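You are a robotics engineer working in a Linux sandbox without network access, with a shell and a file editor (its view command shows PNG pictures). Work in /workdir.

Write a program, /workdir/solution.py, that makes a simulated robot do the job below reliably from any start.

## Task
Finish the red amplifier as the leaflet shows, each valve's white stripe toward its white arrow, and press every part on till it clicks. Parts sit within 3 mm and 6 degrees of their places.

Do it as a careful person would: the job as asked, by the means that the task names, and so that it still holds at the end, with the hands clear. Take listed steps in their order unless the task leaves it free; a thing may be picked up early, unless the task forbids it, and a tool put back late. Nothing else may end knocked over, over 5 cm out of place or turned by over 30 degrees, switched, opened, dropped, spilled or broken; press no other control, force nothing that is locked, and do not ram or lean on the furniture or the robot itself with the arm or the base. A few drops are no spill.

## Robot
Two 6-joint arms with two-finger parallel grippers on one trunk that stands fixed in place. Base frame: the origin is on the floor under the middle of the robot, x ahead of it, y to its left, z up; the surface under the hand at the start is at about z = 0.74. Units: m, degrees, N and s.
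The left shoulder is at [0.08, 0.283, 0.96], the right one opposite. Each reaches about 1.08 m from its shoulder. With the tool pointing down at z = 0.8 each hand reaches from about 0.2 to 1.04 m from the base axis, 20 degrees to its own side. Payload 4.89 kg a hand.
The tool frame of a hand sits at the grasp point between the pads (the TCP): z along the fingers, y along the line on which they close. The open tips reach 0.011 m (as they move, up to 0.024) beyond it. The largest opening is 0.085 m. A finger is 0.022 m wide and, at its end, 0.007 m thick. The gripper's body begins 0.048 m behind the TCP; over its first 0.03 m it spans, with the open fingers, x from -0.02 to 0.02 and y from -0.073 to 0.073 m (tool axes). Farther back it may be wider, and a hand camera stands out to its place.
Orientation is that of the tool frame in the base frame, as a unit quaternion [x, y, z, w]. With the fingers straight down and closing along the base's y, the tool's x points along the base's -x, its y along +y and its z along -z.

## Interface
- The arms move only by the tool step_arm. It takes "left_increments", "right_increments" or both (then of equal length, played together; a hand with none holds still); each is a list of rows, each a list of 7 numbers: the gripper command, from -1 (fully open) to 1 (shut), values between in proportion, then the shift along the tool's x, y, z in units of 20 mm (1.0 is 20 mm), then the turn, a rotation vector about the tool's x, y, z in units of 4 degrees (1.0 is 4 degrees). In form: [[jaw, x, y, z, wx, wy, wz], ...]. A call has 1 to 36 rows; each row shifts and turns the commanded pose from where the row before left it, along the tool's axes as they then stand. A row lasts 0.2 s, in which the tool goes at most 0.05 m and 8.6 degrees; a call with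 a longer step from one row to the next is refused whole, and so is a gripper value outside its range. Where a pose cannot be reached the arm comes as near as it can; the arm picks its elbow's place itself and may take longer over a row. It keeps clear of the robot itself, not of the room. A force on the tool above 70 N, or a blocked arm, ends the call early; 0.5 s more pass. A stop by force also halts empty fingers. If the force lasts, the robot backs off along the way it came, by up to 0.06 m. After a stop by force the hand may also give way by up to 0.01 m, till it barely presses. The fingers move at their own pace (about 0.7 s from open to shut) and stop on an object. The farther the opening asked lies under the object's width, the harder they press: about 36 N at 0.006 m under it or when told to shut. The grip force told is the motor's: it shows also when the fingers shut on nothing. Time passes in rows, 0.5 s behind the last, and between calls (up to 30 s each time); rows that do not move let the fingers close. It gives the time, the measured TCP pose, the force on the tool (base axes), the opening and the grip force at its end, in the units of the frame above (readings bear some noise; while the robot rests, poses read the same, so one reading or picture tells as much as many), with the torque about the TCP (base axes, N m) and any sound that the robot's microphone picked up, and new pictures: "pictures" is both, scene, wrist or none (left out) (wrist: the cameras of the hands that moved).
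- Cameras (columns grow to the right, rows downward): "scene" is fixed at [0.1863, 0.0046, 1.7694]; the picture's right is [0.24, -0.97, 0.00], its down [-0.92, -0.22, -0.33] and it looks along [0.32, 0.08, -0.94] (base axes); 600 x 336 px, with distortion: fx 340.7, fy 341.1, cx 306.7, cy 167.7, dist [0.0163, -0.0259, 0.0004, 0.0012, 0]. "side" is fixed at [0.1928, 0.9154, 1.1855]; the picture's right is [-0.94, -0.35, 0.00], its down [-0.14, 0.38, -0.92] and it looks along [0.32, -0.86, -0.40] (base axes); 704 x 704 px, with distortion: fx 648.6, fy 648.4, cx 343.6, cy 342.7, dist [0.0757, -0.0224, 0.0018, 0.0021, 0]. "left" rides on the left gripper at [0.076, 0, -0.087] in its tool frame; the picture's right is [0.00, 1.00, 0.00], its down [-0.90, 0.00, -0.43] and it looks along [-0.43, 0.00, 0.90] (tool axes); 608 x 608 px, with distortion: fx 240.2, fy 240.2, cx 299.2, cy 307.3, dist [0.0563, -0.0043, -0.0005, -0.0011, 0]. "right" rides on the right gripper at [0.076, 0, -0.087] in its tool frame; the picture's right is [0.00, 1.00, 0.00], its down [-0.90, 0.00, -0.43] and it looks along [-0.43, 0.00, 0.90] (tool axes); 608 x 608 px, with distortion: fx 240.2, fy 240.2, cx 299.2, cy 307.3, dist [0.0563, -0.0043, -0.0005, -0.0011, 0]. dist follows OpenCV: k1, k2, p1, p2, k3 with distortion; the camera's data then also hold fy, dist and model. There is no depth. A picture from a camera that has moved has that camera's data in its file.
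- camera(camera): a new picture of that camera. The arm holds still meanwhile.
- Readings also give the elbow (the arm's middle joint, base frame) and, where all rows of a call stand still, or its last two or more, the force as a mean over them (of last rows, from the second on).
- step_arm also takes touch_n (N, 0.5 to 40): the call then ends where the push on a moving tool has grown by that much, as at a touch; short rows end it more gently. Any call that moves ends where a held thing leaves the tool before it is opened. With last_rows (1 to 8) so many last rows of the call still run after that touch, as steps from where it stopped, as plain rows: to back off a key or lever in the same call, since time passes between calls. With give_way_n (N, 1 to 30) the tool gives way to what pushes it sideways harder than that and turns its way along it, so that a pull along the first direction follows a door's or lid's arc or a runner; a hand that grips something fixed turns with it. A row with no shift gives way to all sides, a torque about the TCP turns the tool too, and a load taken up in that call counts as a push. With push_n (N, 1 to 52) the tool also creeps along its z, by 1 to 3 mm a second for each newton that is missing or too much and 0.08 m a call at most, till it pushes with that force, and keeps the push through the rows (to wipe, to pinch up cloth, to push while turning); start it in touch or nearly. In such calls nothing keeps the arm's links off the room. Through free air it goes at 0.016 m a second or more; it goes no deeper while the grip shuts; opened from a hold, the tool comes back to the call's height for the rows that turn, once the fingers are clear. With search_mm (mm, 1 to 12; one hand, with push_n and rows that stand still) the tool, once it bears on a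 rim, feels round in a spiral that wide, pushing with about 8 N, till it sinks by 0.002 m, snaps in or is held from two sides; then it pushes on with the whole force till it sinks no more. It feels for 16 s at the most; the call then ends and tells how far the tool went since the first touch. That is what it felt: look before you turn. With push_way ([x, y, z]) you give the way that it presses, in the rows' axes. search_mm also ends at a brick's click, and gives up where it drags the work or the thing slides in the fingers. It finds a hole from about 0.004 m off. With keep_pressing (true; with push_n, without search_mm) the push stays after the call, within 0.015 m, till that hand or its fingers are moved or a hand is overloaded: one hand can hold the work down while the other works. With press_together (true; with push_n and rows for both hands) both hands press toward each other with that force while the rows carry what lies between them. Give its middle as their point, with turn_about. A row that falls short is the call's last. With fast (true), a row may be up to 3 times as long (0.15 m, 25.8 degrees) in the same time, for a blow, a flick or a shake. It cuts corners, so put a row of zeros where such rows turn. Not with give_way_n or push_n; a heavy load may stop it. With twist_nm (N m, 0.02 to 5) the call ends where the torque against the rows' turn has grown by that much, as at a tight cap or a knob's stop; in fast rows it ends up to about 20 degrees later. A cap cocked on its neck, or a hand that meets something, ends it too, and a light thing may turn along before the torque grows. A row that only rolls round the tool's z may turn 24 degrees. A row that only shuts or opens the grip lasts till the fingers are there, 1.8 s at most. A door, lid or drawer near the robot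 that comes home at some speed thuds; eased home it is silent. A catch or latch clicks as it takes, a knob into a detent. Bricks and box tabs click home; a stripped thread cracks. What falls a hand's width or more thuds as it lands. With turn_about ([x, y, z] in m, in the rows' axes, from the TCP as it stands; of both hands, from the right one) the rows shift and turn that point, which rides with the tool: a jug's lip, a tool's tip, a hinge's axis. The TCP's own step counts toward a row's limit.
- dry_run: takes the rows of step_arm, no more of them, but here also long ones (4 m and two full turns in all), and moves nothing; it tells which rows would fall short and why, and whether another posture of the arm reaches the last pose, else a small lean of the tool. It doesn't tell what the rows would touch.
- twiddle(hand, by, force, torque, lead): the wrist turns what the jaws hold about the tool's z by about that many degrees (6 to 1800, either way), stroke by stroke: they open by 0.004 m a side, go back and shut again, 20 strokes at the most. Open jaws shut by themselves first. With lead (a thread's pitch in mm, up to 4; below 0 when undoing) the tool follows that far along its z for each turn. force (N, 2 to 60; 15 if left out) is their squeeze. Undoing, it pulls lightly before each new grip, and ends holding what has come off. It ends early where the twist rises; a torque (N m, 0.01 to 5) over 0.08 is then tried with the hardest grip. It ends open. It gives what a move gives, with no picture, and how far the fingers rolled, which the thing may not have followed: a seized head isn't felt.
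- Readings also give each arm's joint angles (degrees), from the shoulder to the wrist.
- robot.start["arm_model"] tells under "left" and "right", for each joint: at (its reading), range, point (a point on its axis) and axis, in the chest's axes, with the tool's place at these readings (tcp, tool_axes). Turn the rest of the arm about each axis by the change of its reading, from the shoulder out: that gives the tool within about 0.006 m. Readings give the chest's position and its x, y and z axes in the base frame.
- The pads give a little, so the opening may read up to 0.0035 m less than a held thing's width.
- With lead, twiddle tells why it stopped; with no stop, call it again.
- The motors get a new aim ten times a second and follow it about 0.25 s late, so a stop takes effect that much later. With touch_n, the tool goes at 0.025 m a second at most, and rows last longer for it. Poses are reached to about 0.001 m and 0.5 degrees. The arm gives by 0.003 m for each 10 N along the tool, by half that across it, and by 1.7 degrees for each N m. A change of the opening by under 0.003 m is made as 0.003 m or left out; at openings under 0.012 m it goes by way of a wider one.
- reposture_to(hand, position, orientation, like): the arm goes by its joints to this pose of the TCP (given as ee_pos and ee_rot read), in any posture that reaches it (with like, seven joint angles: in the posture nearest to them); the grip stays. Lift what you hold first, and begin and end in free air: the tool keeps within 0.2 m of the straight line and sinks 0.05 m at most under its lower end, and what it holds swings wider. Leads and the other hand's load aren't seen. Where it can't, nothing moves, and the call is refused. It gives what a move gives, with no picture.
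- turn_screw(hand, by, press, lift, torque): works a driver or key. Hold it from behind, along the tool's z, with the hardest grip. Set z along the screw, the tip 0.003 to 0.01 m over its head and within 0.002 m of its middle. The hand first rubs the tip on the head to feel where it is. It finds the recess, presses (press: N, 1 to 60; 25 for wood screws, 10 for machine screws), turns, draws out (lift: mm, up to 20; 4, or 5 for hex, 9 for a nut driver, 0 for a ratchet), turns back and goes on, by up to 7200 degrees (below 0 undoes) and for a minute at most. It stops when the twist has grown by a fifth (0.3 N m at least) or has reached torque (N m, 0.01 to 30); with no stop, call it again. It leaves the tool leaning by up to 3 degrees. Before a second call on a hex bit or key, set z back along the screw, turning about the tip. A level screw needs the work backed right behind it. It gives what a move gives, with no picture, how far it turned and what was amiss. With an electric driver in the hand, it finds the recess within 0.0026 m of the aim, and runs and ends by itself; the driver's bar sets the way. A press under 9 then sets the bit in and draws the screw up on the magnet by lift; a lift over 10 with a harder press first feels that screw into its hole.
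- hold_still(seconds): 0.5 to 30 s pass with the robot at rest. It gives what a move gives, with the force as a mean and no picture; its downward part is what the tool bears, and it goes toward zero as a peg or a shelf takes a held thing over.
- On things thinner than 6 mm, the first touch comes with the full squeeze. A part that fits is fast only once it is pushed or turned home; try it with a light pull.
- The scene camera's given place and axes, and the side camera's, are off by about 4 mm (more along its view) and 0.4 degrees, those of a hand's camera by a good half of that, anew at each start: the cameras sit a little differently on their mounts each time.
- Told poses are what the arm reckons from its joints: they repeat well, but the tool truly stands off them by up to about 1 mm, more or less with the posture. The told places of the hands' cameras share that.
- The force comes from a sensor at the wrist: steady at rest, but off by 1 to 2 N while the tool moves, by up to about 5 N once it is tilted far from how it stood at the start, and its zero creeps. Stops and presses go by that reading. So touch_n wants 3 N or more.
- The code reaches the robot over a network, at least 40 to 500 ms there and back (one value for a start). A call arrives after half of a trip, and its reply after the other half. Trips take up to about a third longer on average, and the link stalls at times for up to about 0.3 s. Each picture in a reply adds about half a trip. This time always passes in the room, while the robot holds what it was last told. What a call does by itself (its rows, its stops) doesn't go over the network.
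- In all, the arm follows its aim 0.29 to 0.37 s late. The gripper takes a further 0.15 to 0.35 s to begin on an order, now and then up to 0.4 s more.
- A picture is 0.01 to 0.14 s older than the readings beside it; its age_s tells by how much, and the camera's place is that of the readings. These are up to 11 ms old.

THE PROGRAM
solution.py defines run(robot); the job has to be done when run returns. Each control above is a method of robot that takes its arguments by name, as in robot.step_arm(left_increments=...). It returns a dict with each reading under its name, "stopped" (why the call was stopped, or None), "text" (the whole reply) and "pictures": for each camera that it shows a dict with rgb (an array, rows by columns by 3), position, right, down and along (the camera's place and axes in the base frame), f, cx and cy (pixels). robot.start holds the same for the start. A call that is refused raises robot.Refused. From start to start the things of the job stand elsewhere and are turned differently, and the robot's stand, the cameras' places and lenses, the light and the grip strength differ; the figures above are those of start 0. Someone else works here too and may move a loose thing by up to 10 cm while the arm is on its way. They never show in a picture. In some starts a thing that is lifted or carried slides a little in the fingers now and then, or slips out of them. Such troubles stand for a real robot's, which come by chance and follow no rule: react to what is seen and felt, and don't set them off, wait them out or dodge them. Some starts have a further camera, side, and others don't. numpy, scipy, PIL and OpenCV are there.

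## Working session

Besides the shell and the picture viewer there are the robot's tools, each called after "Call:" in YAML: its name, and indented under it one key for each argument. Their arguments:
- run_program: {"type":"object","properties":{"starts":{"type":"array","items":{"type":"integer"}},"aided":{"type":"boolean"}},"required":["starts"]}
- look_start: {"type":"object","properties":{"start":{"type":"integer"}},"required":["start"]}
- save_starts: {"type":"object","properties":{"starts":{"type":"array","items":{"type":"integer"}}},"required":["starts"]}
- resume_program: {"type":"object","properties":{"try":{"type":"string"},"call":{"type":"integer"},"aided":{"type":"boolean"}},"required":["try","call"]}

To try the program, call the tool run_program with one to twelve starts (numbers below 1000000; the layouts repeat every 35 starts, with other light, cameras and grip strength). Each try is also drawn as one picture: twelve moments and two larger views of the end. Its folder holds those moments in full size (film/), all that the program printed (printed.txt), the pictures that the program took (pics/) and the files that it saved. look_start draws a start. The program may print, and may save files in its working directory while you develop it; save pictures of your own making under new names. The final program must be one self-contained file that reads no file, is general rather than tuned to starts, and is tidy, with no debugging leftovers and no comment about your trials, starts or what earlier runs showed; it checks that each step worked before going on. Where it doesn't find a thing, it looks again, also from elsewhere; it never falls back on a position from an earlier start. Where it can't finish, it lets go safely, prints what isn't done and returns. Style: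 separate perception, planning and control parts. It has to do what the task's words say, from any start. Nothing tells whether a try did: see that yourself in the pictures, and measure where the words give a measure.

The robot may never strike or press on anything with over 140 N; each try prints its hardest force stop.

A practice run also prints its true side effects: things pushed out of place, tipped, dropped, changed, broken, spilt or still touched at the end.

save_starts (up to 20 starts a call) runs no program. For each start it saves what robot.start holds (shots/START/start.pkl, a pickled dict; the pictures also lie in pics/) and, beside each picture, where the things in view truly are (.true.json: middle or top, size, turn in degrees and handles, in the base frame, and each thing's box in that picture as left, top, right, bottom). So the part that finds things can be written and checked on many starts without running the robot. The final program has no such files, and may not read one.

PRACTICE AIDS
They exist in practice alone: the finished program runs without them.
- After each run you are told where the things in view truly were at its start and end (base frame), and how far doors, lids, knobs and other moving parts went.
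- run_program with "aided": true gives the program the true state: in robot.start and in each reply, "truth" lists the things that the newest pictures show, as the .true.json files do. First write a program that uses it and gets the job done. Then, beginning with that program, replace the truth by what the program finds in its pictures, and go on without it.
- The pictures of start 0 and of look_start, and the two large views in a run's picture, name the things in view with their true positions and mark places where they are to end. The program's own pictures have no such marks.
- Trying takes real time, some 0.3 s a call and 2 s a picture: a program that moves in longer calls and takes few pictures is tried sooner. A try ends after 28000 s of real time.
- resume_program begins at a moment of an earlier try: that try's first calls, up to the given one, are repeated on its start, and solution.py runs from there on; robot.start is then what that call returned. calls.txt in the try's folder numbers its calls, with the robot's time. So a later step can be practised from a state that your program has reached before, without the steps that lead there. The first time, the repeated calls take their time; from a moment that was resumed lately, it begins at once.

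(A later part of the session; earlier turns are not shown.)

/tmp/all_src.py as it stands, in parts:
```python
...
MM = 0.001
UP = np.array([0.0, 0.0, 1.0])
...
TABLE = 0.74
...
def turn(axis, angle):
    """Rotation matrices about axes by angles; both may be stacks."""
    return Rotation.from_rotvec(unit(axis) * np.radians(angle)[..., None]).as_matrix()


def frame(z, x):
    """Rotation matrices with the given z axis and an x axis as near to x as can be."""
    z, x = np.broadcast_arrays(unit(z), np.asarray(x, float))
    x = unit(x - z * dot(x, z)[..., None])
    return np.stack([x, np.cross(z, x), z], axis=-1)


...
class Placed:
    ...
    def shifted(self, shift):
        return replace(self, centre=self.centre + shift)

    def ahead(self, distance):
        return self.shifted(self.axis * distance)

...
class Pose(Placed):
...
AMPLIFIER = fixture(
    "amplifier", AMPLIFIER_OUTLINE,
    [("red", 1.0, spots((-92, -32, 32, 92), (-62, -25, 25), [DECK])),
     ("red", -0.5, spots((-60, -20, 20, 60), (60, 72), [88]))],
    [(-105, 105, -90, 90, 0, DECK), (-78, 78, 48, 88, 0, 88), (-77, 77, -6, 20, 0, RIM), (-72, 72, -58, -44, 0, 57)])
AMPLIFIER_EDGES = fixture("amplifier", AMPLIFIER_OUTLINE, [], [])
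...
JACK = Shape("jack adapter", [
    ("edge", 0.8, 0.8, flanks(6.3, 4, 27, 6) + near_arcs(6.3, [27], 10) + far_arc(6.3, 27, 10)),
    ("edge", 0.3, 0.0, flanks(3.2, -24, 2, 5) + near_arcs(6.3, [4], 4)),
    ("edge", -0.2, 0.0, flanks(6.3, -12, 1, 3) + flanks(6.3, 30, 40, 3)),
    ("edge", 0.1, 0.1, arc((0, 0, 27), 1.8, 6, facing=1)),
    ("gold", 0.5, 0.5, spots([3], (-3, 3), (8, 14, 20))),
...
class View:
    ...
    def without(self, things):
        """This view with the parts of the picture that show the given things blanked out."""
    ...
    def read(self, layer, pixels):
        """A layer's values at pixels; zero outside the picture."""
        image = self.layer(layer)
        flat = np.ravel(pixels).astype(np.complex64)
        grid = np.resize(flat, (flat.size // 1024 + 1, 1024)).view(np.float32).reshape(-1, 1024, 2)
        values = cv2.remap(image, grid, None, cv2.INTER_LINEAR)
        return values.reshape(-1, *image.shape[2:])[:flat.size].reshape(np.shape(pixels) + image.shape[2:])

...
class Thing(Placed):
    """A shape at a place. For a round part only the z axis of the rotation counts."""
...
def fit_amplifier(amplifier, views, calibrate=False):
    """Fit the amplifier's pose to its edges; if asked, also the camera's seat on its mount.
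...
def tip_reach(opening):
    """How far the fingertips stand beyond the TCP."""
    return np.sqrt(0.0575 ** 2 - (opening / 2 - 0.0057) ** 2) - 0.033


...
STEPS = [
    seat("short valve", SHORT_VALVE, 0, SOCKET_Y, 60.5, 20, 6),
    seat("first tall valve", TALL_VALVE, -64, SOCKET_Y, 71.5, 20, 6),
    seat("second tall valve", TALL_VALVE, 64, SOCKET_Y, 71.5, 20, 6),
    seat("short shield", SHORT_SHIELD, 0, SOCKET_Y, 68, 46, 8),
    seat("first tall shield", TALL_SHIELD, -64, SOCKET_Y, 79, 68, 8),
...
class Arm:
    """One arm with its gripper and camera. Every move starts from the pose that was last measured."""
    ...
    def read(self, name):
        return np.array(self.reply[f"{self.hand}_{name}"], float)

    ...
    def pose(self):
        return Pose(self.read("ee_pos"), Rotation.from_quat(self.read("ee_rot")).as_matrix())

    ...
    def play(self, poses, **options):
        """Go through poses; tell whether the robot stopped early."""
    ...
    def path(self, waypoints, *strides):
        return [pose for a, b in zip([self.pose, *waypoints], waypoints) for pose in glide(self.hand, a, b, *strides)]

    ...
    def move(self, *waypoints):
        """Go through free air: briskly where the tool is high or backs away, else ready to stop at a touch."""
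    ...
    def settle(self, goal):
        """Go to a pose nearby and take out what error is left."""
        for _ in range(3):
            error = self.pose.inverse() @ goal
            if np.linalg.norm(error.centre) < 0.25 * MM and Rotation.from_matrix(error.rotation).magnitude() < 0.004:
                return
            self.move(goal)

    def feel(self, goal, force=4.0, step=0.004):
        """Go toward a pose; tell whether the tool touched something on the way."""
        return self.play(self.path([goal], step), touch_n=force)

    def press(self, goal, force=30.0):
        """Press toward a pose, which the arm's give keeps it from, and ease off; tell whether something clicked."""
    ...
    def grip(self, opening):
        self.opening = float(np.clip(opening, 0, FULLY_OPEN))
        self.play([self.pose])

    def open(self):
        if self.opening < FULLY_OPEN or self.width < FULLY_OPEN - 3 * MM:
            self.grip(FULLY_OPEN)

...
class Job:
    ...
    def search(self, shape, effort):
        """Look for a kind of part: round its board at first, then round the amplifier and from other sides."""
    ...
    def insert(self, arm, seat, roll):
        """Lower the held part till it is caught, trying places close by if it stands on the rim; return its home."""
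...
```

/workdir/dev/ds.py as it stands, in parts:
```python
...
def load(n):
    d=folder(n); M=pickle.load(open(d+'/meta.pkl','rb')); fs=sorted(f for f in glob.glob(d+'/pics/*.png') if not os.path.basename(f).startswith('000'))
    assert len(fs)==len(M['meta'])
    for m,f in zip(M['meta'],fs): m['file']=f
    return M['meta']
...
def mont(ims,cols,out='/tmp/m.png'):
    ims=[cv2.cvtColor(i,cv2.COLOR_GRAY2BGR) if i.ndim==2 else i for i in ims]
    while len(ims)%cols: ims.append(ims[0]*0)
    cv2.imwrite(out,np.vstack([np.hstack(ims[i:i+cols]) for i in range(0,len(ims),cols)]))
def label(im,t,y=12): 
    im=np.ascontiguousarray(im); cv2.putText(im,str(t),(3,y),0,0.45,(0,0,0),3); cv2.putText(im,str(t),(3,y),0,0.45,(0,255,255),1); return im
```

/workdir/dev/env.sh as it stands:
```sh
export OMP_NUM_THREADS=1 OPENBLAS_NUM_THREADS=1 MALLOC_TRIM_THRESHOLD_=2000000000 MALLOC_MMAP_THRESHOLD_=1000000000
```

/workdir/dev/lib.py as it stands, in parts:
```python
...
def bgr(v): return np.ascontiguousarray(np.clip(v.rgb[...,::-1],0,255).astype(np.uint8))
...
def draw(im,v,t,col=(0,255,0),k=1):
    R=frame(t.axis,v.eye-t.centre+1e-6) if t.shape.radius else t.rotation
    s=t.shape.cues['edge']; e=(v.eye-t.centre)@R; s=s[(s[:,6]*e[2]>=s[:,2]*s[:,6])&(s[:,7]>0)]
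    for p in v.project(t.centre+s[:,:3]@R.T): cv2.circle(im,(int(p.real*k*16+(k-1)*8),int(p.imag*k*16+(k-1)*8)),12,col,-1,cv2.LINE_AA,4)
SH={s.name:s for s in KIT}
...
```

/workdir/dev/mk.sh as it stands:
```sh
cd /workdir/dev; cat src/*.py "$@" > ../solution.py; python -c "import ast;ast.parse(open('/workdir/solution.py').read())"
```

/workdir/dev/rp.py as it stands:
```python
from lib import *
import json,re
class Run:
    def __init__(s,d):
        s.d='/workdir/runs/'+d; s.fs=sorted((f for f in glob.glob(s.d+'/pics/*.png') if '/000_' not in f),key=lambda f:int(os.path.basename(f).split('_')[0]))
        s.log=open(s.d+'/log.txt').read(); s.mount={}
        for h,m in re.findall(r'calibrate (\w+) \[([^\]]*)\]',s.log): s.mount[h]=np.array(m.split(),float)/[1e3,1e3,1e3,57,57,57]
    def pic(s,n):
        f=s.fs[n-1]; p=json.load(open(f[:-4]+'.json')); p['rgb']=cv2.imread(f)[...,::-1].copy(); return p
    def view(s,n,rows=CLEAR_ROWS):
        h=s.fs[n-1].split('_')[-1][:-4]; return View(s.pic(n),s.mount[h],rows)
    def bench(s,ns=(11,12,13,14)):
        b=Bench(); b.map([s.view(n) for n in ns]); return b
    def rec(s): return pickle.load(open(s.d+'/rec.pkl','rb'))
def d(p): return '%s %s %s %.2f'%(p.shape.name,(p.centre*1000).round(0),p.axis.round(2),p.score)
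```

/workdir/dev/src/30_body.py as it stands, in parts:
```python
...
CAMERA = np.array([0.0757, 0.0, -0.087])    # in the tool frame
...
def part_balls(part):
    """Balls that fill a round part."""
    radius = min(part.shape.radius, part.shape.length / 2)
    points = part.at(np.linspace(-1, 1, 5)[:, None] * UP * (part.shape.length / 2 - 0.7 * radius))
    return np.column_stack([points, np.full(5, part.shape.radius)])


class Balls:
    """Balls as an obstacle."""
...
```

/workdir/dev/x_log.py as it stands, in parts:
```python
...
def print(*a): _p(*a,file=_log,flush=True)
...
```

```bash
cd /workdir/dev && cat > x4.py <<'E'

def run(robot):
    arm=Arm(robot,'right'); arm.opening=0
    def show(tag): print(tag,(arm.pose.centre*1000).round(1),arm.read('ft_force').round(1),arm.read('wrist_torque').round(2),round(arm.width*1000,1),arm.reply.get('heard'),(arm.reply.get('stopped') or '')[:20])
    show('start'); p0=arm.pose
    def truth():
        x=robot.camera(camera='right')
        for t in x.get('truth') or []:
            if 'shield' in t['name'] and t['tilt']<20: print('   ',t['name'],t['centre'],t['yaw'],t['tilt'])
    arm.grip(0.046); arm.play([p0.shifted(0.03*UP),p0.shifted(0.06*UP)]); arm.grip(0)
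    top=Pose(np.array([0.335,-0.060,0.855]),p0.rotation).ahead(-tip_reach(0))
    arm.settle(top.ahead(-0.004)); arm.feel(top.ahead(0.004),4,0.002); show('touch')
    for f in (20,30,40,50):
        arm.play([arm.pose]*15,push_n=f); show('push %d'%f)
    arm.play([top.ahead(-0.02)]); truth()
E
sh mk.sh x4.py; grep -h "SEATED" ../runs/02*/log.txt; ls ../runs/022_start9/film | head -30; ls ../runs/022_start9/pics | tail -4
```

```text
SEATED 9 -0,-0,1 yaw+1 | -1,1,-0 yaw-2 | -0,0,1 yaw-2 | -0,-0,0 | -1,1,-0 | -0,0,-0 | -1,0,0 | -0,-0,0 | -0,0,0
SEATED 9 0,1,1 yaw+2 | 0,1,1 yaw+4 | 1,0,1 yaw+1 | 0,1,0 | 0,1,-0 | 1,0,-0 | 0,0,0 | 1,0,0 | 1,0,0
SEATED 9 -0,0,1 yaw+3 | 0,-0,1 yaw+0 | 0,0,1 yaw+4 | -0,0,0 | 0,-0,-0 | 0,0,-0 | 0,0,0 | 1,1,0 | 0,-0,0
SEATED 9 -0,0,1 yaw+7 | -0,-0,1 yaw+6 | 0,0,1 yaw+0 | -0,0,0 | -0,-0,-0 | 0,0,-0 | 0,-0,0 | 0,-1,0 | 0,0,0
SEATED 9 0,-0,1 yaw+0 | 0,0,1 yaw+1 | 0,-0,1 yaw+0 | 0,-0,0 | 0,0,-0 | 0,-0,-0 | 0,0,0 | 0,-0,0 | 0,-0,0
SEATED 9 -0,0,1 yaw-2 | 0,-0,1 yaw+1 | -0,0,1 yaw+0 | -0,0,0 | -1,-1,-0 | -0,0,-0 | 0,-1,0 | -0,-0,0 | 0,-0,0
00_0s.png
01_38s.png
02_121s.png
03_183s.png
04_299s.png
05_431s.png
06_682s.png
07_936s.png
08_1156s.png
09_1363s.png
10_1678s.png
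11_1773s.png
995_right.json
995_right.png
998_right.json
998_right.png
```

Call:
resume_program:
  try: "022_start9"
  call: 563
  aided: true

```text
start 9: the program ran to its end; ended at 1090 s after 13 calls; force stops 0; side effects: none; picture: runs/024_start9/film.png
truly, at the start (base frame, m): headphone amplifier middle [0.399, -0.058, 0.784], turned 8.0 degrees; short valve middle [0.378, 0.287, 0.75], turned 4.0 degrees; tall valve middle [0.334, 0.238, 0.75], turned -80.0 degrees; tall valve middle [0.578, 0.214, 0.75], turned 75.0 degrees; short valve shield middle [0.439, 0.144, 0.77], turned 16.0 degrees; tall valve shield middle [0.372, 0.146, 0.77], turned 79.0 degrees; tall valve shield middle [0.497, 0.387, 0.756], turned -98.0 degrees; volume knob middle [0.546, -0.275, 0.757], turned 121.0 degrees; tone knob middle [0.394, -0.279, 0.759], turned 59.0 degrees; jack adapter middle [0.498, -0.245, 0.779], turned -71.0 degrees; amplifier leaflet middle [0.72, -0.089, 0.873], turned -82.0 degrees; valve board middle [0.455, 0.205, 0.747], turned -90.0 degrees; knob board middle [0.432, -0.267, 0.761], turned -71.0 degrees; recorder foot joint middle [0.38, 0.48, 0.762], turned -90.0 degrees; recorder case middle [0.535, 0.56, 0.749], turned -90.0 degrees; recorder head joint middle [0.38, 0.597, 0.763], turned -90.0 degrees
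truly, at the end (base frame, m): headphone amplifier middle [0.399, -0.058, 0.784], turned 8.0 degrees; short valve middle [0.398, -0.051, 0.801], turned 6.0 degrees; tall valve middle [0.462, -0.042, 0.812], turned 8.0 degrees; short valve shield middle [0.398, -0.051, 0.808], turned 69.0 degrees; tall valve shield middle [0.372, 0.146, 0.77], turned 79.0 degrees; tall valve shield middle [0.335, -0.061, 0.819], turned 124.0 degrees; volume knob middle [0.546, -0.275, 0.757], turned 121.0 degrees; tone knob middle [0.394, -0.279, 0.759], turned 59.0 degrees; jack adapter middle [0.498, -0.245, 0.779], turned -71.0 degrees; knob board middle [0.432, -0.267, 0.761], turned -71.0 degrees; valve board middle [0.455, 0.205, 0.747], turned -90.0 degrees; recorder foot joint middle [0.38, 0.48, 0.762], turned -90.0 degrees; recorder head joint middle [0.38, 0.597, 0.763], turned -90.0 degrees; recorder middle joint middle [0.317, 0.555, 0.76], turned -90.0 degrees; recorder rest middle [0.35, 0.555, 0.746], turned -90.0 degrees; recorder case middle [0.535, 0.56, 0.749], turned -90.0 degrees
start [335.3 -59.4 849. ] [-1.   0.7  1.7] [ 0.   -0.17 -0.01] 32.6 None 
touch [335.5 -59.9 879.1] [-0.9 -0.8  1.4] [ 0.17 -0.12  0.01] 0.0 None stopped in row 4 (ri
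push 20 [335.6 -59.8 878.9] [-4.2 -3.7 19.7] [0.04 0.   0.  ] 0.0 None 
push 30 [335.4 -59.8 878.8] [-3.8 -4.7 29.8] [-0.05  0.08 -0.01] 0.0 None 
push 40 [335.5 -59.7 878.8] [-6.  -6.5 40.2] [-0.12  0.12 -0.01] 0.0 None 
push 50 [335.6 -59.8 878.7] [-8.6 -5.  50. ] [-0.18  0.19 -0.01] 0.0 None 
    short valve shield [0.398, -0.051, 0.808] 69.0 0
    tall valve shield [0.335, -0.061, 0.819] 124.0 0
```

```bash
cd /workdir/dev && cat > x4.py <<'E'

def run(robot):
    arm=Arm(robot,'right'); arm.opening=0
    def show(tag): print(tag,(arm.pose.centre*1000).round(1),arm.read('ft_force').round(1),round(arm.width*1000,1),arm.reply.get('heard'),(arm.reply.get('stopped') or '')[:20])
    show('start'); p0=arm.pose
    def truth():
        x=robot.camera(camera='right')
        for t in x.get('truth') or []:
            if 'shield' in t['name'] and t['tilt']<20: print('   ',t['name'],t['centre'],t['yaw'],t['tilt'])
    d=turn(UP,8.0)@[0.128,0,0]
    p1=p0.shifted(d)
    arm.move(p0.shifted(0.09*UP)); arm.move(p1.shifted(0.09*UP)); arm.settle(p1.shifted(0.075*UP))
    arm.feel(p1.shifted(-0.003*UP),4,0.002); show('down')
    arm.press(p1.shifted(-0.012*UP)); show('press %d'%arm.clicks); truth()
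    p0=p1
    arm.grip(0.046); arm.play([p0.shifted(0.03*UP),p0.shifted(0.06*UP)]); arm.grip(0)
    top=Pose(np.array([0.335,-0.060,0.855])+d,p0.rotation).ahead(-tip_reach(0))
    arm.settle(top.ahead(-0.004)); arm.feel(top.ahead(0.004),4,0.002); show('touch')
    for f in (20,35):
        arm.play([arm.pose]*15,push_n=f); show('push %d'%f)
    arm.play([top.ahead(-0.02)]); truth()
E
sh mk.sh x4.py
```

```text
(no output)
```

Call:
resume_program:
  try: "022_start9"
  call: 563
  aided: true

```text
start 9: the program ran to its end; ended at 1103 s after 22 calls; force stops 0; side effects: none; picture: runs/025_start9/film.png
truly, at the start (base frame, m): headphone amplifier middle [0.399, -0.058, 0.784], turned 8.0 degrees; short valve middle [0.378, 0.287, 0.75], turned 4.0 degrees; tall valve middle [0.334, 0.238, 0.75], turned -80.0 degrees; tall valve middle [0.578, 0.214, 0.75], turned 75.0 degrees; short valve shield middle [0.439, 0.144, 0.77], turned 16.0 degrees; tall valve shield middle [0.372, 0.146, 0.77], turned 79.0 degrees; tall valve shield middle [0.497, 0.387, 0.756], turned -98.0 degrees; volume knob middle [0.546, -0.275, 0.757], turned 121.0 degrees; tone knob middle [0.394, -0.279, 0.759], turned 59.0 degrees; jack adapter middle [0.498, -0.245, 0.779], turned -71.0 degrees; amplifier leaflet middle [0.72, -0.089, 0.873], turned -82.0 degrees; valve board middle [0.455, 0.205, 0.747], turned -90.0 degrees; knob board middle [0.432, -0.267, 0.761], turned -71.0 degrees; recorder foot joint middle [0.38, 0.48, 0.762], turned -90.0 degrees; recorder case middle [0.535, 0.56, 0.749], turned -90.0 degrees; recorder head joint middle [0.38, 0.597, 0.763], turned -90.0 degrees
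truly, at the end (base frame, m): headphone amplifier middle [0.399, -0.058, 0.784], turned 8.0 degrees; short valve middle [0.398, -0.051, 0.801], turned 6.0 degrees; tall valve middle [0.335, -0.06, 0.812], turned 9.0 degrees; tall valve middle [0.462, -0.042, 0.812], turned 8.0 degrees; short valve shield middle [0.398, -0.051, 0.808], turned 69.0 degrees; tall valve shield middle [0.372, 0.146, 0.77], turned 79.0 degrees; tall valve shield middle [0.462, -0.042, 0.819], turned 120.0 degrees; volume knob middle [0.546, -0.275, 0.757], turned 121.0 degrees; tone knob middle [0.394, -0.279, 0.759], turned 59.0 degrees; jack adapter middle [0.498, -0.245, 0.779], turned -71.0 degrees; knob board middle [0.432, -0.267, 0.761], turned -71.0 degrees; amplifier leaflet middle [0.72, -0.089, 0.873], turned -82.0 degrees; valve board middle [0.455, 0.205, 0.747], turned -90.0 degrees; recorder foot joint middle [0.38, 0.48, 0.762], turned -90.0 degrees; recorder head joint middle [0.38, 0.597, 0.763], turned -90.0 degrees; recorder middle joint middle [0.317, 0.555, 0.76], turned -90.0 degrees
start [335.3 -59.4 849. ] [-1.   0.7  1.7] 32.6 None 
down [462.9 -40.9 850.1] [-2.2 -0.4  0.6] 32.6 None stopped in row 3 (ri
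press 0 [462.8 -41.3 844.8] [-0.6  2.5  2.6] 31.8 None 
    short valve shield [0.398, -0.051, 0.808] 69.0 0
    tall valve shield [0.462, -0.043, 0.82] 120.0 0
touch [461.7 -41.8 880.3] [-0.9 -0.2  1.2] 0.0 None stopped in row 3 (ri
push 20 [462.3 -41.4 879.9] [-1.8 -1.3 19.3] 0.0 None 
push 35 [462.2 -41.1 878.8] [-5.8 -2.1 36.3] 0.0 snap 
    short valve shield [0.398, -0.051, 0.808] 69.0 0
    tall valve shield [0.462, -0.042, 0.819] 120.0 0
```

```bash
cd /workdir/dev && . ./env.sh && cat ds.py | head -40; ls ../runs | tail -14; ls ../shots | head -50 | tr '\n' ' '; cat > t44.py <<'E'
import pickle,glob,re,numpy as np
for d in sorted(glob.glob('/workdir/runs/02[0-2]_*')):
    try: R=pickle.load(open(d+'/rec.pkl','rb'))
    except Exception as e: continue
    print(d.split('/')[-1])
    T=R[-1]['truth']; A=T['headphone amplifier'][0]; c,s=np.cos(np.radians(A['yaw'])),np.sin(np.radians(A['yaw']))
    for name in ('tall valve','tall valve shield'):
        last=None
        for r in R:
            L=r['truth'].get(name,[])
            if len(L)==2: last=L
        print('   ',name,[(round(((np.array(t['centre'])-A['centre'])[:2]@[c,s])*1000),round(t['yaw']-A['yaw'])) for t in last], list(last[0].keys()))
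E
python t44.py
```

```text
import glob,pickle,cv2,numpy as np,os
np.set_printoptions(precision=4,suppress=True,linewidth=200)
STARTS=list(range(105,140))
def folder(n): return sorted(glob.glob(f'/workdir/runs/01[4-7]_start{n}'))[-1]
def load(n):
    d=folder(n); M=pickle.load(open(d+'/meta.pkl','rb')); fs=sorted(f for f in glob.glob(d+'/pics/*.png') if not os.path.basename(f).startswith('000'))
    assert len(fs)==len(M['meta'])
    for m,f in zip(M['meta'],fs): m['file']=f
    return M['meta']
def picture(m):
    p=dict(m['cam']); p['rgb']=cv2.imread(m['file'])[...,::-1].copy(); return p
def sel(meta,hand,prefix): return [m for m in meta if (hand is None or m['hand']==hand) and m['name'].startswith(prefix)]
def truth(meta,name,first=None):
    best=[]
    for m in ([first] if first else [])+meta:
        t=[x for x in m['truth'] if x['name']==name]
        if len(t)>len(best): best=t
    return best
def mont(ims,cols,out='/tmp/m.png'):
    ims=[cv2.cvtColor(i,cv2.COLOR_GRAY2BGR) if i.ndim==2 else i for i in ims]
    while len(ims)%cols: ims.append(ims[0]*0)
    cv2.imwrite(out,np.vstack([np.hstack(ims[i:i+cols]) for i in range(0,len(ims),cols)]))
def label(im,t,y=12): 
    im=np.ascontiguousarray(im); cv2.putText(im,str(t),(3,y),0,0.45,(0,0,0),3); cv2.putText(im,str(t),(3,y),0,0.45,(0,255,255),1); return im
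019_start5
020_start19
020_start5
021_start19
021_start5
022_start1
022_start19
022_start3
022_start6
022_start8
022_start9
023_start9
024_start9
025_start9
0 1 10 11 12 13 14 15 16 17 18 19 2 20 21 22 23 24 25 26 27 28 29 3 30 31 32 33 34 4 5 6 7 8 9 021_start19
    tall valve [(-7, -19), (-105, 129)] ['name', 'centre', 'size', 'yaw', 'tilt', 'foot_top_z']
    tall valve shield [(-234, 207), (-220, 184)] ['name', 'centre', 'size', 'yaw', 'tilt', 'foot_top_z']
021_start5
    tall valve [(-64, -18), (64, 2)] ['name', 'centre', 'size', 'yaw', 'tilt', 'foot_top_z']
    tall valve shield [(-64, 108), (64, 183)] ['name', 'centre', 'size', 'yaw', 'tilt', 'foot_top_z']
022_start1
    tall valve [(-65, -2), (64, -2)] ['name', 'centre', 'size', 'yaw', 'tilt', 'foot_top_z']
    tall valve shield [(-65, 150), (64, 180)] ['name', 'centre', 'size', 'yaw', 'tilt', 'foot_top_z']
022_start19
    tall valve [(65, 1), (-64, 4)] ['name', 'centre', 'size', 'yaw', 'tilt', 'foot_top_z']
    tall valve shield [(-64, -29), (65, 225)] ['name', 'centre', 'size', 'yaw', 'tilt', 'foot_top_z']
022_start3
    tall valve [(-64, 0), (64, 4)] ['name', 'centre', 'size', 'yaw', 'tilt', 'foot_top_z']
    tall valve shield [(-64, 283), (64, 135)] ['name', 'centre', 'size', 'yaw', 'tilt', 'foot_top_z']
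022_start6
    tall valve [(-64, 6), (64, 0)] ['name', 'centre', 'size', 'yaw', 'tilt', 'foot_top_z']
    tall valve shield [(-64, -73), (64, -74)] ['name', 'centre', 'size', 'yaw', 'tilt', 'foot_top_z']
022_start8
    tall valve [(64, 0), (-64, 1)] ['name', 'centre', 'size', 'yaw', 'tilt', 'foot_top_z']
    tall valve shield [(-64, -59), (64, -105)] ['name', 'centre', 'size', 'yaw', 'tilt', 'foot_top_z']
022_start9
    tall valve [(-64, 1), (64, 0)] ['name', 'centre', 'size', 'yaw', 'tilt', 'foot_top_z']
    tall valve shield [(64, 136), (-65, 116)] ['name', 'centre', 'size', 'yaw', 'tilt', 'foot_top_z']
```

```bash
cd /workdir/dev && . ./env.sh && python - <<'E'
import json,glob
for n in (0,9,6):
    f=glob.glob(f'/workdir/shots/{n}/pics/*scene*.true.json')[0]; T=json.load(open(f))
    for t in (T if isinstance(T,list) else T.get('things',T)):
        if 'shield' in str(t) or 'tall valve' in str(t): print(n,t)
E
ls /workdir /workdir/runs | head -60; ls /workdir/start0/pics; python - <<'E'
import sys; sys.path.insert(0,'/workdir/dev')
from ds import *
M=load(105); print([(m['hand'],m['name']) for m in M])
E
```

```text
0 {'name': 'tall valve', 'centre': [0.366, 0.146, 0.751], 'size': [0.021, 0.021, 0.071], 'yaw': -90.0, 'tilt': 90, 'foot_top_z': [0.736, 0.765], 'box': [268, 201, 279, 225]}
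0 {'name': 'tall valve', 'centre': [0.432, 0.346, 0.75], 'size': [0.021, 0.021, 0.071], 'yaw': -7.0, 'tilt': 90, 'foot_top_z': [0.74, 0.761], 'box': [212, 165, 226, 188]}
0 {'name': 'short valve shield', 'centre': [0.594, 0.305, 0.756], 'size': [0.032, 0.032, 0.05], 'yaw': -162.0, 'tilt': 90, 'foot_top_z': [0.735, 0.777], 'box': [239, 128, 255, 139]}
0 {'name': 'tall valve shield', 'centre': [0.36, 0.475, 0.756], 'size': [0.032, 0.032, 0.072], 'yaw': 89.0, 'tilt': 90, 'foot_top_z': [0.736, 0.775], 'box': [160, 175, 180, 201]}
0 {'name': 'tall valve shield', 'centre': [0.498, 0.214, 0.77], 'size': [0.032, 0.032, 0.072], 'yaw': -178.0, 'tilt': 91, 'foot_top_z': [0.75, 0.79], 'box': [252, 157, 278, 173]}
9 {'name': 'tall valve', 'centre': [0.334, 0.238, 0.75], 'size': [0.021, 0.021, 0.071], 'yaw': -80.0, 'tilt': 90, 'foot_top_z': [0.74, 0.761], 'box': [205, 178, 235, 188]}
9 {'name': 'tall valve', 'centre': [0.578, 0.214, 0.75], 'size': [0.021, 0.021, 0.071], 'yaw': 75.0, 'tilt': 90, 'foot_top_z': [0.74, 0.761], 'box': [247, 91, 271, 108]}
9 {'name': 'short valve shield', 'centre': [0.439, 0.144, 0.77], 'size': [0.032, 0.032, 0.05], 'yaw': 16.0, 'tilt': 89, 'foot_top_z': [0.75, 0.79], 'box': [257, 146, 278, 159]}
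9 {'name': 'tall valve shield', 'centre': [0.372, 0.146, 0.77], 'size': [0.032, 0.032, 0.072], 'yaw': 79.0, 'tilt': 91, 'foot_top_z': [0.75, 0.79], 'box': [245, 162, 271, 193]}
9 {'name': 'tall valve shield', 'centre': [0.497, 0.387, 0.756], 'size': [0.032, 0.032, 0.072], 'yaw': -98.0, 'tilt': 90, 'foot_top_z': [0.739, 0.773], 'box': [175, 93, 200, 124]}
6 {'name': 'tall valve', 'centre': [0.317, 0.199, 0.75], 'size': [0.021, 0.021, 0.071], 'yaw': 63.0, 'tilt': 90, 'foot_top_z': [0.74, 0.761], 'box': [253, 179, 264, 199]}
6 {'name': 'tall valve', 'centre': [0.402, 0.066, 0.75], 'size': [0.021, 0.021, 0.071], 'yaw': -7.0, 'tilt': 90, 'foot_top_z': [0.74, 0.761], 'box': [296, 186, 313, 202]}
6 {'name': 'short valve shield', 'centre': [0.431, 0.137, 0.77], 'size': [0.032, 0.032, 0.05], 'yaw': -164.0, 'tilt': 90, 'foot_top_z': [0.754, 0.786], 'box': [285, 167, 303, 180]}
6 {'name': 'tall valve shield', 'centre': [0.397, 0.214, 0.77], 'size': [0.032, 0.032, 0.072], 'yaw': -32.0, 'tilt': 91, 'foot_top_z': [0.75, 0.79], 'box': [263, 157, 278, 179]}
6 {'name': 'tall valve shield', 'centre': [0.362, 0.113, 0.77], 'size': [0.032, 0.032, 0.072], 'yaw': 102.0, 'tilt': 90, 'foot_top_z': [0.752, 0.788], 'box': [277, 180, 295, 204]}
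/workdir:
dev
pics
runs
shots
solution.py
start0
summ.py

/workdir/runs:
003_start0
004_start0
005_start0
006_start0
007_start0
008_start0
009_start0
010_start0
011_start0
012_start0
013_start0
014_start106
014_start107
015_start105
015_start108
015_start109
015_start110
015_start111
015_start112
015_start113
015_start114
015_start115
015_start116
015_start117
015_start118
016_start119
016_start120
016_start121
016_start122
016_start123
016_start124
016_start125
016_start126
016_start127
016_start128
016_start129
017_start130
017_start131
017_start132
017_start133
017_start134
017_start135
017_start136
017_start137
017_start138
017_start139
018_start11
018_start27
019_start19
019_start5
000_left.json
000_left.png
000_right.json
000_right.png
000_scene.json
000_scene.png
000_side.json
000_side.png
[('left', 'high0'), ('left', 'high1'), ('right', 'high0'), ('right', 'high1'), ('left', 'amp0'), ('left', 'amp1'), ('left', 'amp2'), ('left', 'mid0'), ('left', 'mid1'), ('left', 'mid2'), ('left', 'mid3'), ('left', 'close|tall valve|1|0'), ('left', 'close|tall valve|1|1'), ('left', 'close|tall valve shield|1|0'), ('left', 'close|tall valve shield|1|1'), ('left', 'close|short valve shield|0|0'), ('left', 'close|short valve shield|0|1'), ('left', 'close|tall valve|0|0'), ('left', 'close|tall valve|0|1'), ('left', 'close|short valve|0|0'), ('left', 'close|short valve|0|1'), ('left', 'close|tall valve shield|0|0'), ('left', 'close|tall valve shield|0|1'), ('right', 'amp0'), ('right', 'amp1'), ('right', 'amp2'), ('right', 'mid0'), ('right', 'mid1'), ('right', 'close|jack adapter|0|0'), ('right', 'close|jack adapter|0|1'), ('right', 'close|volume knob|0|0'), ('right', 'close|volume knob|0|1'), ('right', 'close|tone knob|0|0'), ('right', 'close|tone knob|0|1')]
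```

View /workdir/start0/pics/000_side.png

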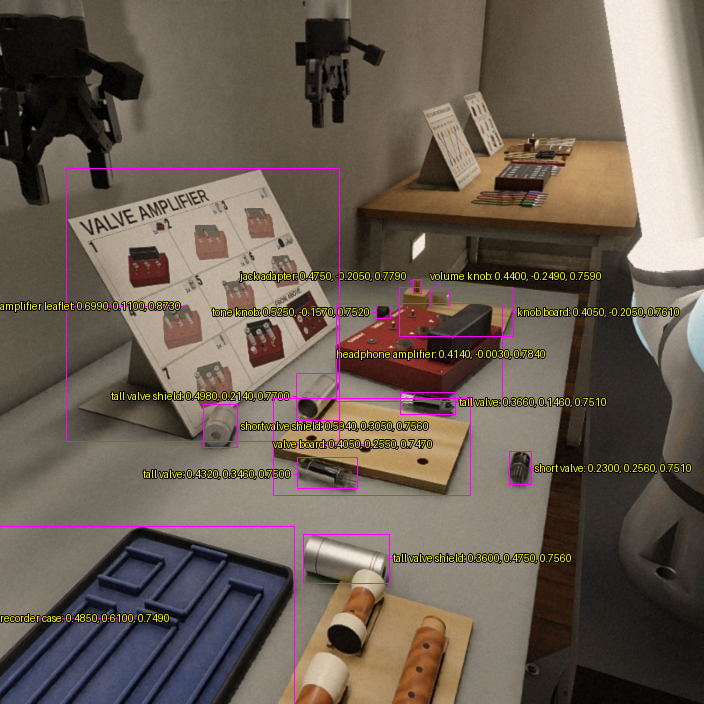

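```bash
cd /workdir && ls pics runs/003_start0 runs/003_start0/pics runs/004_start0 runs/004_start0/pics | head -90 | tr '\n' ' '; grep -l -i leaflet dev/e*.py
```

```text
pics:  runs/003_start0: amp.pkl amp.png amp2.pkl amp2.png calls.txt film film.png kb.pkl kb.png kb2.pkl kb2.png leaf.pkl leaf.png leaf0.pkl leaf0.png leaf1.pkl leaf1.png leaf2.pkl leaf2.png leaf3.pkl leaf3.png leaf4.pkl leaf4.png leaf5.pkl leaf5.png pics printed.txt s1.pkl s1.png solution.py v1.pkl v1.png v2.pkl v2.png v3.pkl v3.png vb.pkl vb.png  runs/003_start0/pics: 000_left.json 000_left.png 000_right.json 000_right.png 000_scene.json 000_scene.png 000_side.json 000_side.png 005_left.json 005_left.png 007_left.json 007_left.png 010_left.json 010_left.png 012_left.json 012_left.png 014_left.json 014_left.png 017_left.json 017_left.png 019_left.json 019_left.png 023_left.json 023_left.png 027_left.json 027_left.png 030_left.json 030_left.png 034_left.json 034_left.png 038_left.json 038_left.png 042_left.json 042_left.png 045_left.json 045_left.png 051_right.json 051_right.png 053_right.json 053_right.png  runs/004_start0: at.pkl at.png calls.txt film film.png 
```

```bash
cd /workdir/dev && . ./env.sh && python - <<'E'
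from ds import *
ims=[cv2.resize(cv2.imread(f'/workdir/runs/003_start0/leaf{i}.png')[:400],None,fx=1.3,fy=1.3,interpolation=cv2.INTER_CUBIC) for i in range(6)]
mont(ims,2)
E
```

```text
(no output)
```

View /tmp/m.png

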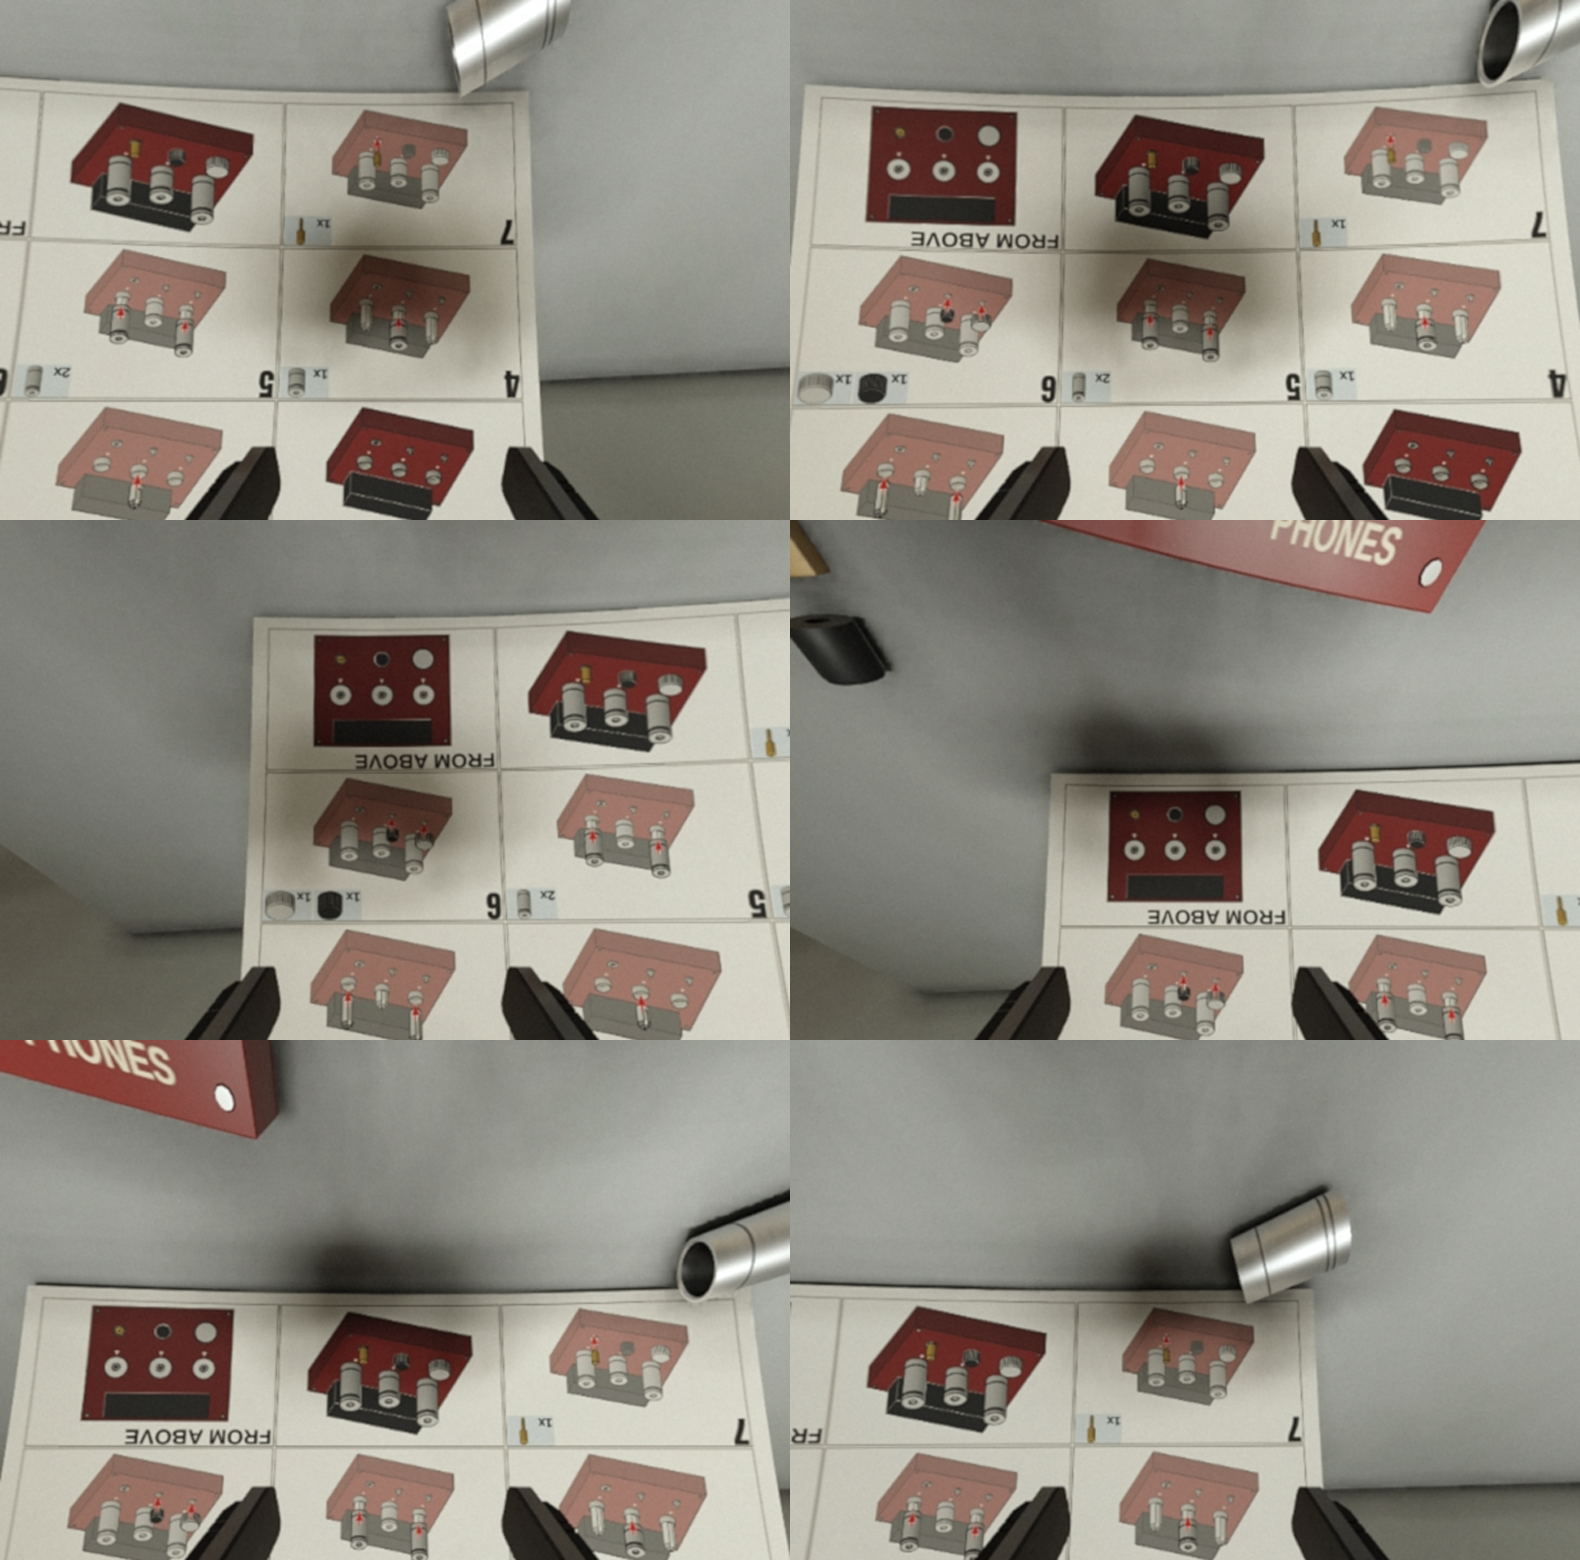

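```bash
cd /workdir/dev && . ./env.sh && cat src/30_body.py | head -75; cat > ac.py <<'E'
# replays of the amplifier checks
from rp import *
def tool_of(pic):
    axes=np.array([pic['right'],pic['down'],pic['along']]).T; C=np.array([[0,1,0],[-0.902,0,-0.431],[-0.431,0,0.902]]).T
    R=Rotation.from_matrix(axes@C.T).as_matrix(); return Pose(np.array(pic['position'])-R@CAMERA,R)
def checks(pat):
  for dd in sorted(glob.glob('/workdir/runs/'+pat)):
    r=Run(dd.split('/')[-1]); R=r.rec(); done=0; held=None; grp=[]; lastn=-5
    for l in r.log.splitlines():
        if l.endswith('is fitted.'): done+=1
        q=re.search(r'\] inspect \w+ ([a-z ]+) \[([^\]]*)\] \[([^\]]*)\]',l)
        if q: held=Thing(SH[q[1]],np.array(q[2].split(),float)*MM,frame(np.array(q[3].split(),float),[0,1,0]))
        if '] pick' in l and ' w13 ' in l: held=Thing(JACK,np.array([0,0,0.035]),frame(-UP,[0,1,0]))
        q=re.search(r' p(\d+) t\d+\] check_amplifier (\w+) ([\d.]+) err \[([^\]]*)\] (\S+)',l)
        if q:
            n=int(q[1]); later=[x for x in R if x['views'][0][1]['n']>n] or R[-1:]
            A=later[0]['truth']['headphone amplifier'][0]
            amp=Thing(AMPLIFIER,np.array([*A['centre'][:2],TABLE]),turn(UP,float(A['yaw'])))
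            yield dict(run=r,name=dd.split('/')[-1][4:],n=n,ok=q[2]=='True',score=float(q[3]),err=np.array(q[4].split()+[q[5]],float),amp=amp,held=held,done=done,second=n==lastn+1)
            lastn=n
def prep(c):
    v=c['run'].view(c['n']); tool=tool_of(c['run'].pic(c['n'])); home=[c['amp']@s.part for s in STEPS[:c['done']]]
    return v,tool,home
E
cat > t45.py <<'E'
from ac import *
ims=[]
for c in checks('022_*'):
    if c['ok'] and c['score']>0.25: continue
    v,tool,home=prep(c); w=v.without([Balls(tool,part_balls(c['held'])),*home]); a,_=fit_amplifier(c['amp'],[w])
    print(c['name'],c['n'],c['done'],c['ok'],c['score'],c['err'],'refit %.2f'%a.score,((a.centre-c['amp'].centre)*1000).round(1))
    im=bgr(v); im=(im*(0.55+0.45*w.valid[...,None])).astype('u1'); draw(im,v,replace(c['amp'],shape=AMPLIFIER_EDGES)); ims.append(label(im,'%s %d %.2f'%(c['name'],c['n'],a.score)))
mont(ims[::2][:12],3)
E
python t45.py
```

```text
# ---------------------------------------------------------------------------------------------
# Planning
# ---------------------------------------------------------------------------------------------

CAMERA = np.array([0.0757, 0.0, -0.087])    # in the tool frame
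FULLY_OPEN = 0.085
DOWN = frame(-UP, [-1, 0, 0])


def wrist_of(hand, centre, axis):
    """The wrist's centre seen from the arm's base, the arm's heading, and the axes of joints 2 and 5."""
    wrist = centre - 0.242 * axis - [0.06, 0.42 * SIDE[hand], 0.96]
    radius = np.maximum(np.hypot(wrist[..., 0], wrist[..., 1]), 0.134)
    heading = bearing_of(wrist) + SIDE[hand] * np.degrees(np.arcsin(0.134 / radius))
    hinge = direction(heading + 90)
    return wrist, heading, hinge, unit(np.cross(axis, hinge))


def posture(hand, pose):
    """For tool poses: the elbow's bend, the wrist's bend, the tool's roll, and points along the forearm."""
    wrist, heading, hinge, knuckle = wrist_of(hand, pose.centre, pose.axis)
    end = wrist - 0.1 * knuckle
    out, up = dot(end, direction(heading)), end[..., 2]
    bend = np.arccos(np.clip((out ** 2 + up ** 2 - 0.425 ** 2 - 0.392 ** 2) / (2 * 0.425 * 0.392), -1, 1))
    lean = np.arctan2(out, up) - np.arctan2(0.392 * np.sin(bend), 0.425 + 0.392 * np.cos(bend))
    elbow = 0.425 * direction(heading, np.degrees(lean))
    x = pose.rotation[..., 0]
    roll = SIDE[hand] * np.arctan2(dot(np.cross(knuckle, x), pose.axis), -dot(knuckle, x))
    inner = direction(heading) * out[..., None] + UP * up[..., None]
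    links = np.stack([wrist, end, inner, 0.75 * inner + 0.25 * elbow, (inner + elbow) / 2], -2)
    return (np.degrees(bend), angle_between(-SIDE[hand] * pose.axis, hinge), np.degrees(roll),
            links + [0.06, 0.42 * SIDE[hand], 0.96])


def reach_margin(hand, pose):
    """By how many degrees the arm stays within the useful range of its joints."""
    elbow, wrist, roll, _ = posture(hand, pose)
    return np.min([elbow - 12, 160 - elbow, wrist - 20, 160 - wrist, 174 - np.abs(roll)], axis=0)


def glide(hand, start, goal, step=0.045, sweep=8.0):
    """Poses along a straight line from start to goal, on which the last joint turns evenly."""
    first, last = posture(hand, start)[2], posture(hand, goal)[2]
    for count in range(int(np.linalg.norm(goal.centre - start.centre) / step) + 1, 200):
        t = np.linspace(0, 1, count + 1)
        centres = start.centre + t[:, None] * (goal.centre - start.centre)
        axes = unit(start.axis + t[:, None] * (goal.axis - start.axis))
        rotations = frame(axes, -wrist_of(hand, centres, axes)[3]) @ turn(UP, -SIDE[hand] * (first + t * (last - first)))
        if np.degrees(Rotation.from_matrix(rotations[:-1].mT @ rotations[1:]).magnitude().max()) < sweep:
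            break
    return Pose(centres[1:], rotations[1:])


def tip_reach(opening):
    """How far the fingertips stand beyond the TCP."""
    return np.sqrt(0.0575 ** 2 - (opening / 2 - 0.0057) ** 2) - 0.033


@lru_cache
def finger_balls(opening):
    """The fingers' ends as small balls (x, y, z, radius) in the tool frame."""
    balls = [(x, y, -z, 1) for x in (-10, -5, 0, 5, 10) for y in (1, 6) for z in (1, 6)]
    balls += [(x, 3.5, -z, 3.5) for x in (-7.5, 0, 7.5) for z in (12, 19, 26, 33)]
    balls += [(x, 10, -z, 4) for x in (-3, 3) for z in (11, 18, 25, 32)]
    balls += [(x, y, -44, 8) for x in (-7, 7) for y in (10, 25)]
    balls = np.array(balls) * MM + [0, opening / 2, tip_reach(opening), 0]
    return np.vstack([balls, balls * [1, -1, 1, 1]])


def finger_corners(opening):
    """The corners of each finger's outline, in the tool frame."""
    corners = np.array(list(product((-12, 12), (0, 10), (1, -50)))) * MM + [0, opening / 2, tip_reach(opening)]
    return corners, corners * [1, -1, 1]


start1 135 6 False 0.27 [-0.3 -1.1 -0.3] refit 0.06 [ -7.1 -11.3   0. ]
start1 139 6 False 0.27 [ 0.2 -1.2 -0.4] refit 0.11 [-6.7 -1.7  0. ]
start1 143 6 True 0.14 [-0.4 -1.2 -0.2] refit 0.12 [-6.4 -2.2  0. ]
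start19 113 6 False 0.34 [-1.5  1.4  0.7] refit 0.12 [-5.3  2.   0. ]
start19 117 6 False 0.33 [-1.6  1.5  0.7] refit 0.11 [-5.   1.9  0. ]
start19 121 6 True 0.12 [-1.6  1.4  0.7] refit 0.12 [-5.2  2.4  0. ]
start8 116 6 False 0.3 [ 0.3  0.1 -0.3] refit 0.08 [ 0.3 -9.4  0. ]
start8 119 6 True 0.17 [-9.3 -2.  -0.1] refit 0.17 [-9.5 -0.4  0. ]
start8 120 6 False 0.17 [-9.3 -2.  -0.1] refit 0.07 [-15.7  -2.7   0. ]
start8 124 6 True 0.15 [ 0.2  0.2 -0.3] refit 0.07 [  2.9 -11.    0. ]
start9 91 4 False 0.53 [0.2 0.6 0.1] refit 0.11 [-3.5 -4.4  0. ]
start9 124 6 False 0.62 [ 0.7  0.7 -0. ] refit 0.40 [0.5 0.4 0. ]
start9 127 6 False 1.15 [0.3 0.3 0.2] refit 0.18 [-0.7 10.8  0. ]
start9 130 6 False 1.14 [ 0.3 -0.1  0.1] refit 0.13 [-5.4  4.7  0. ]
start9 149 6 False 1.09 [ 0.9 -0.1 -0.2] refit 0.39 [0.2 0.5 0. ]
```

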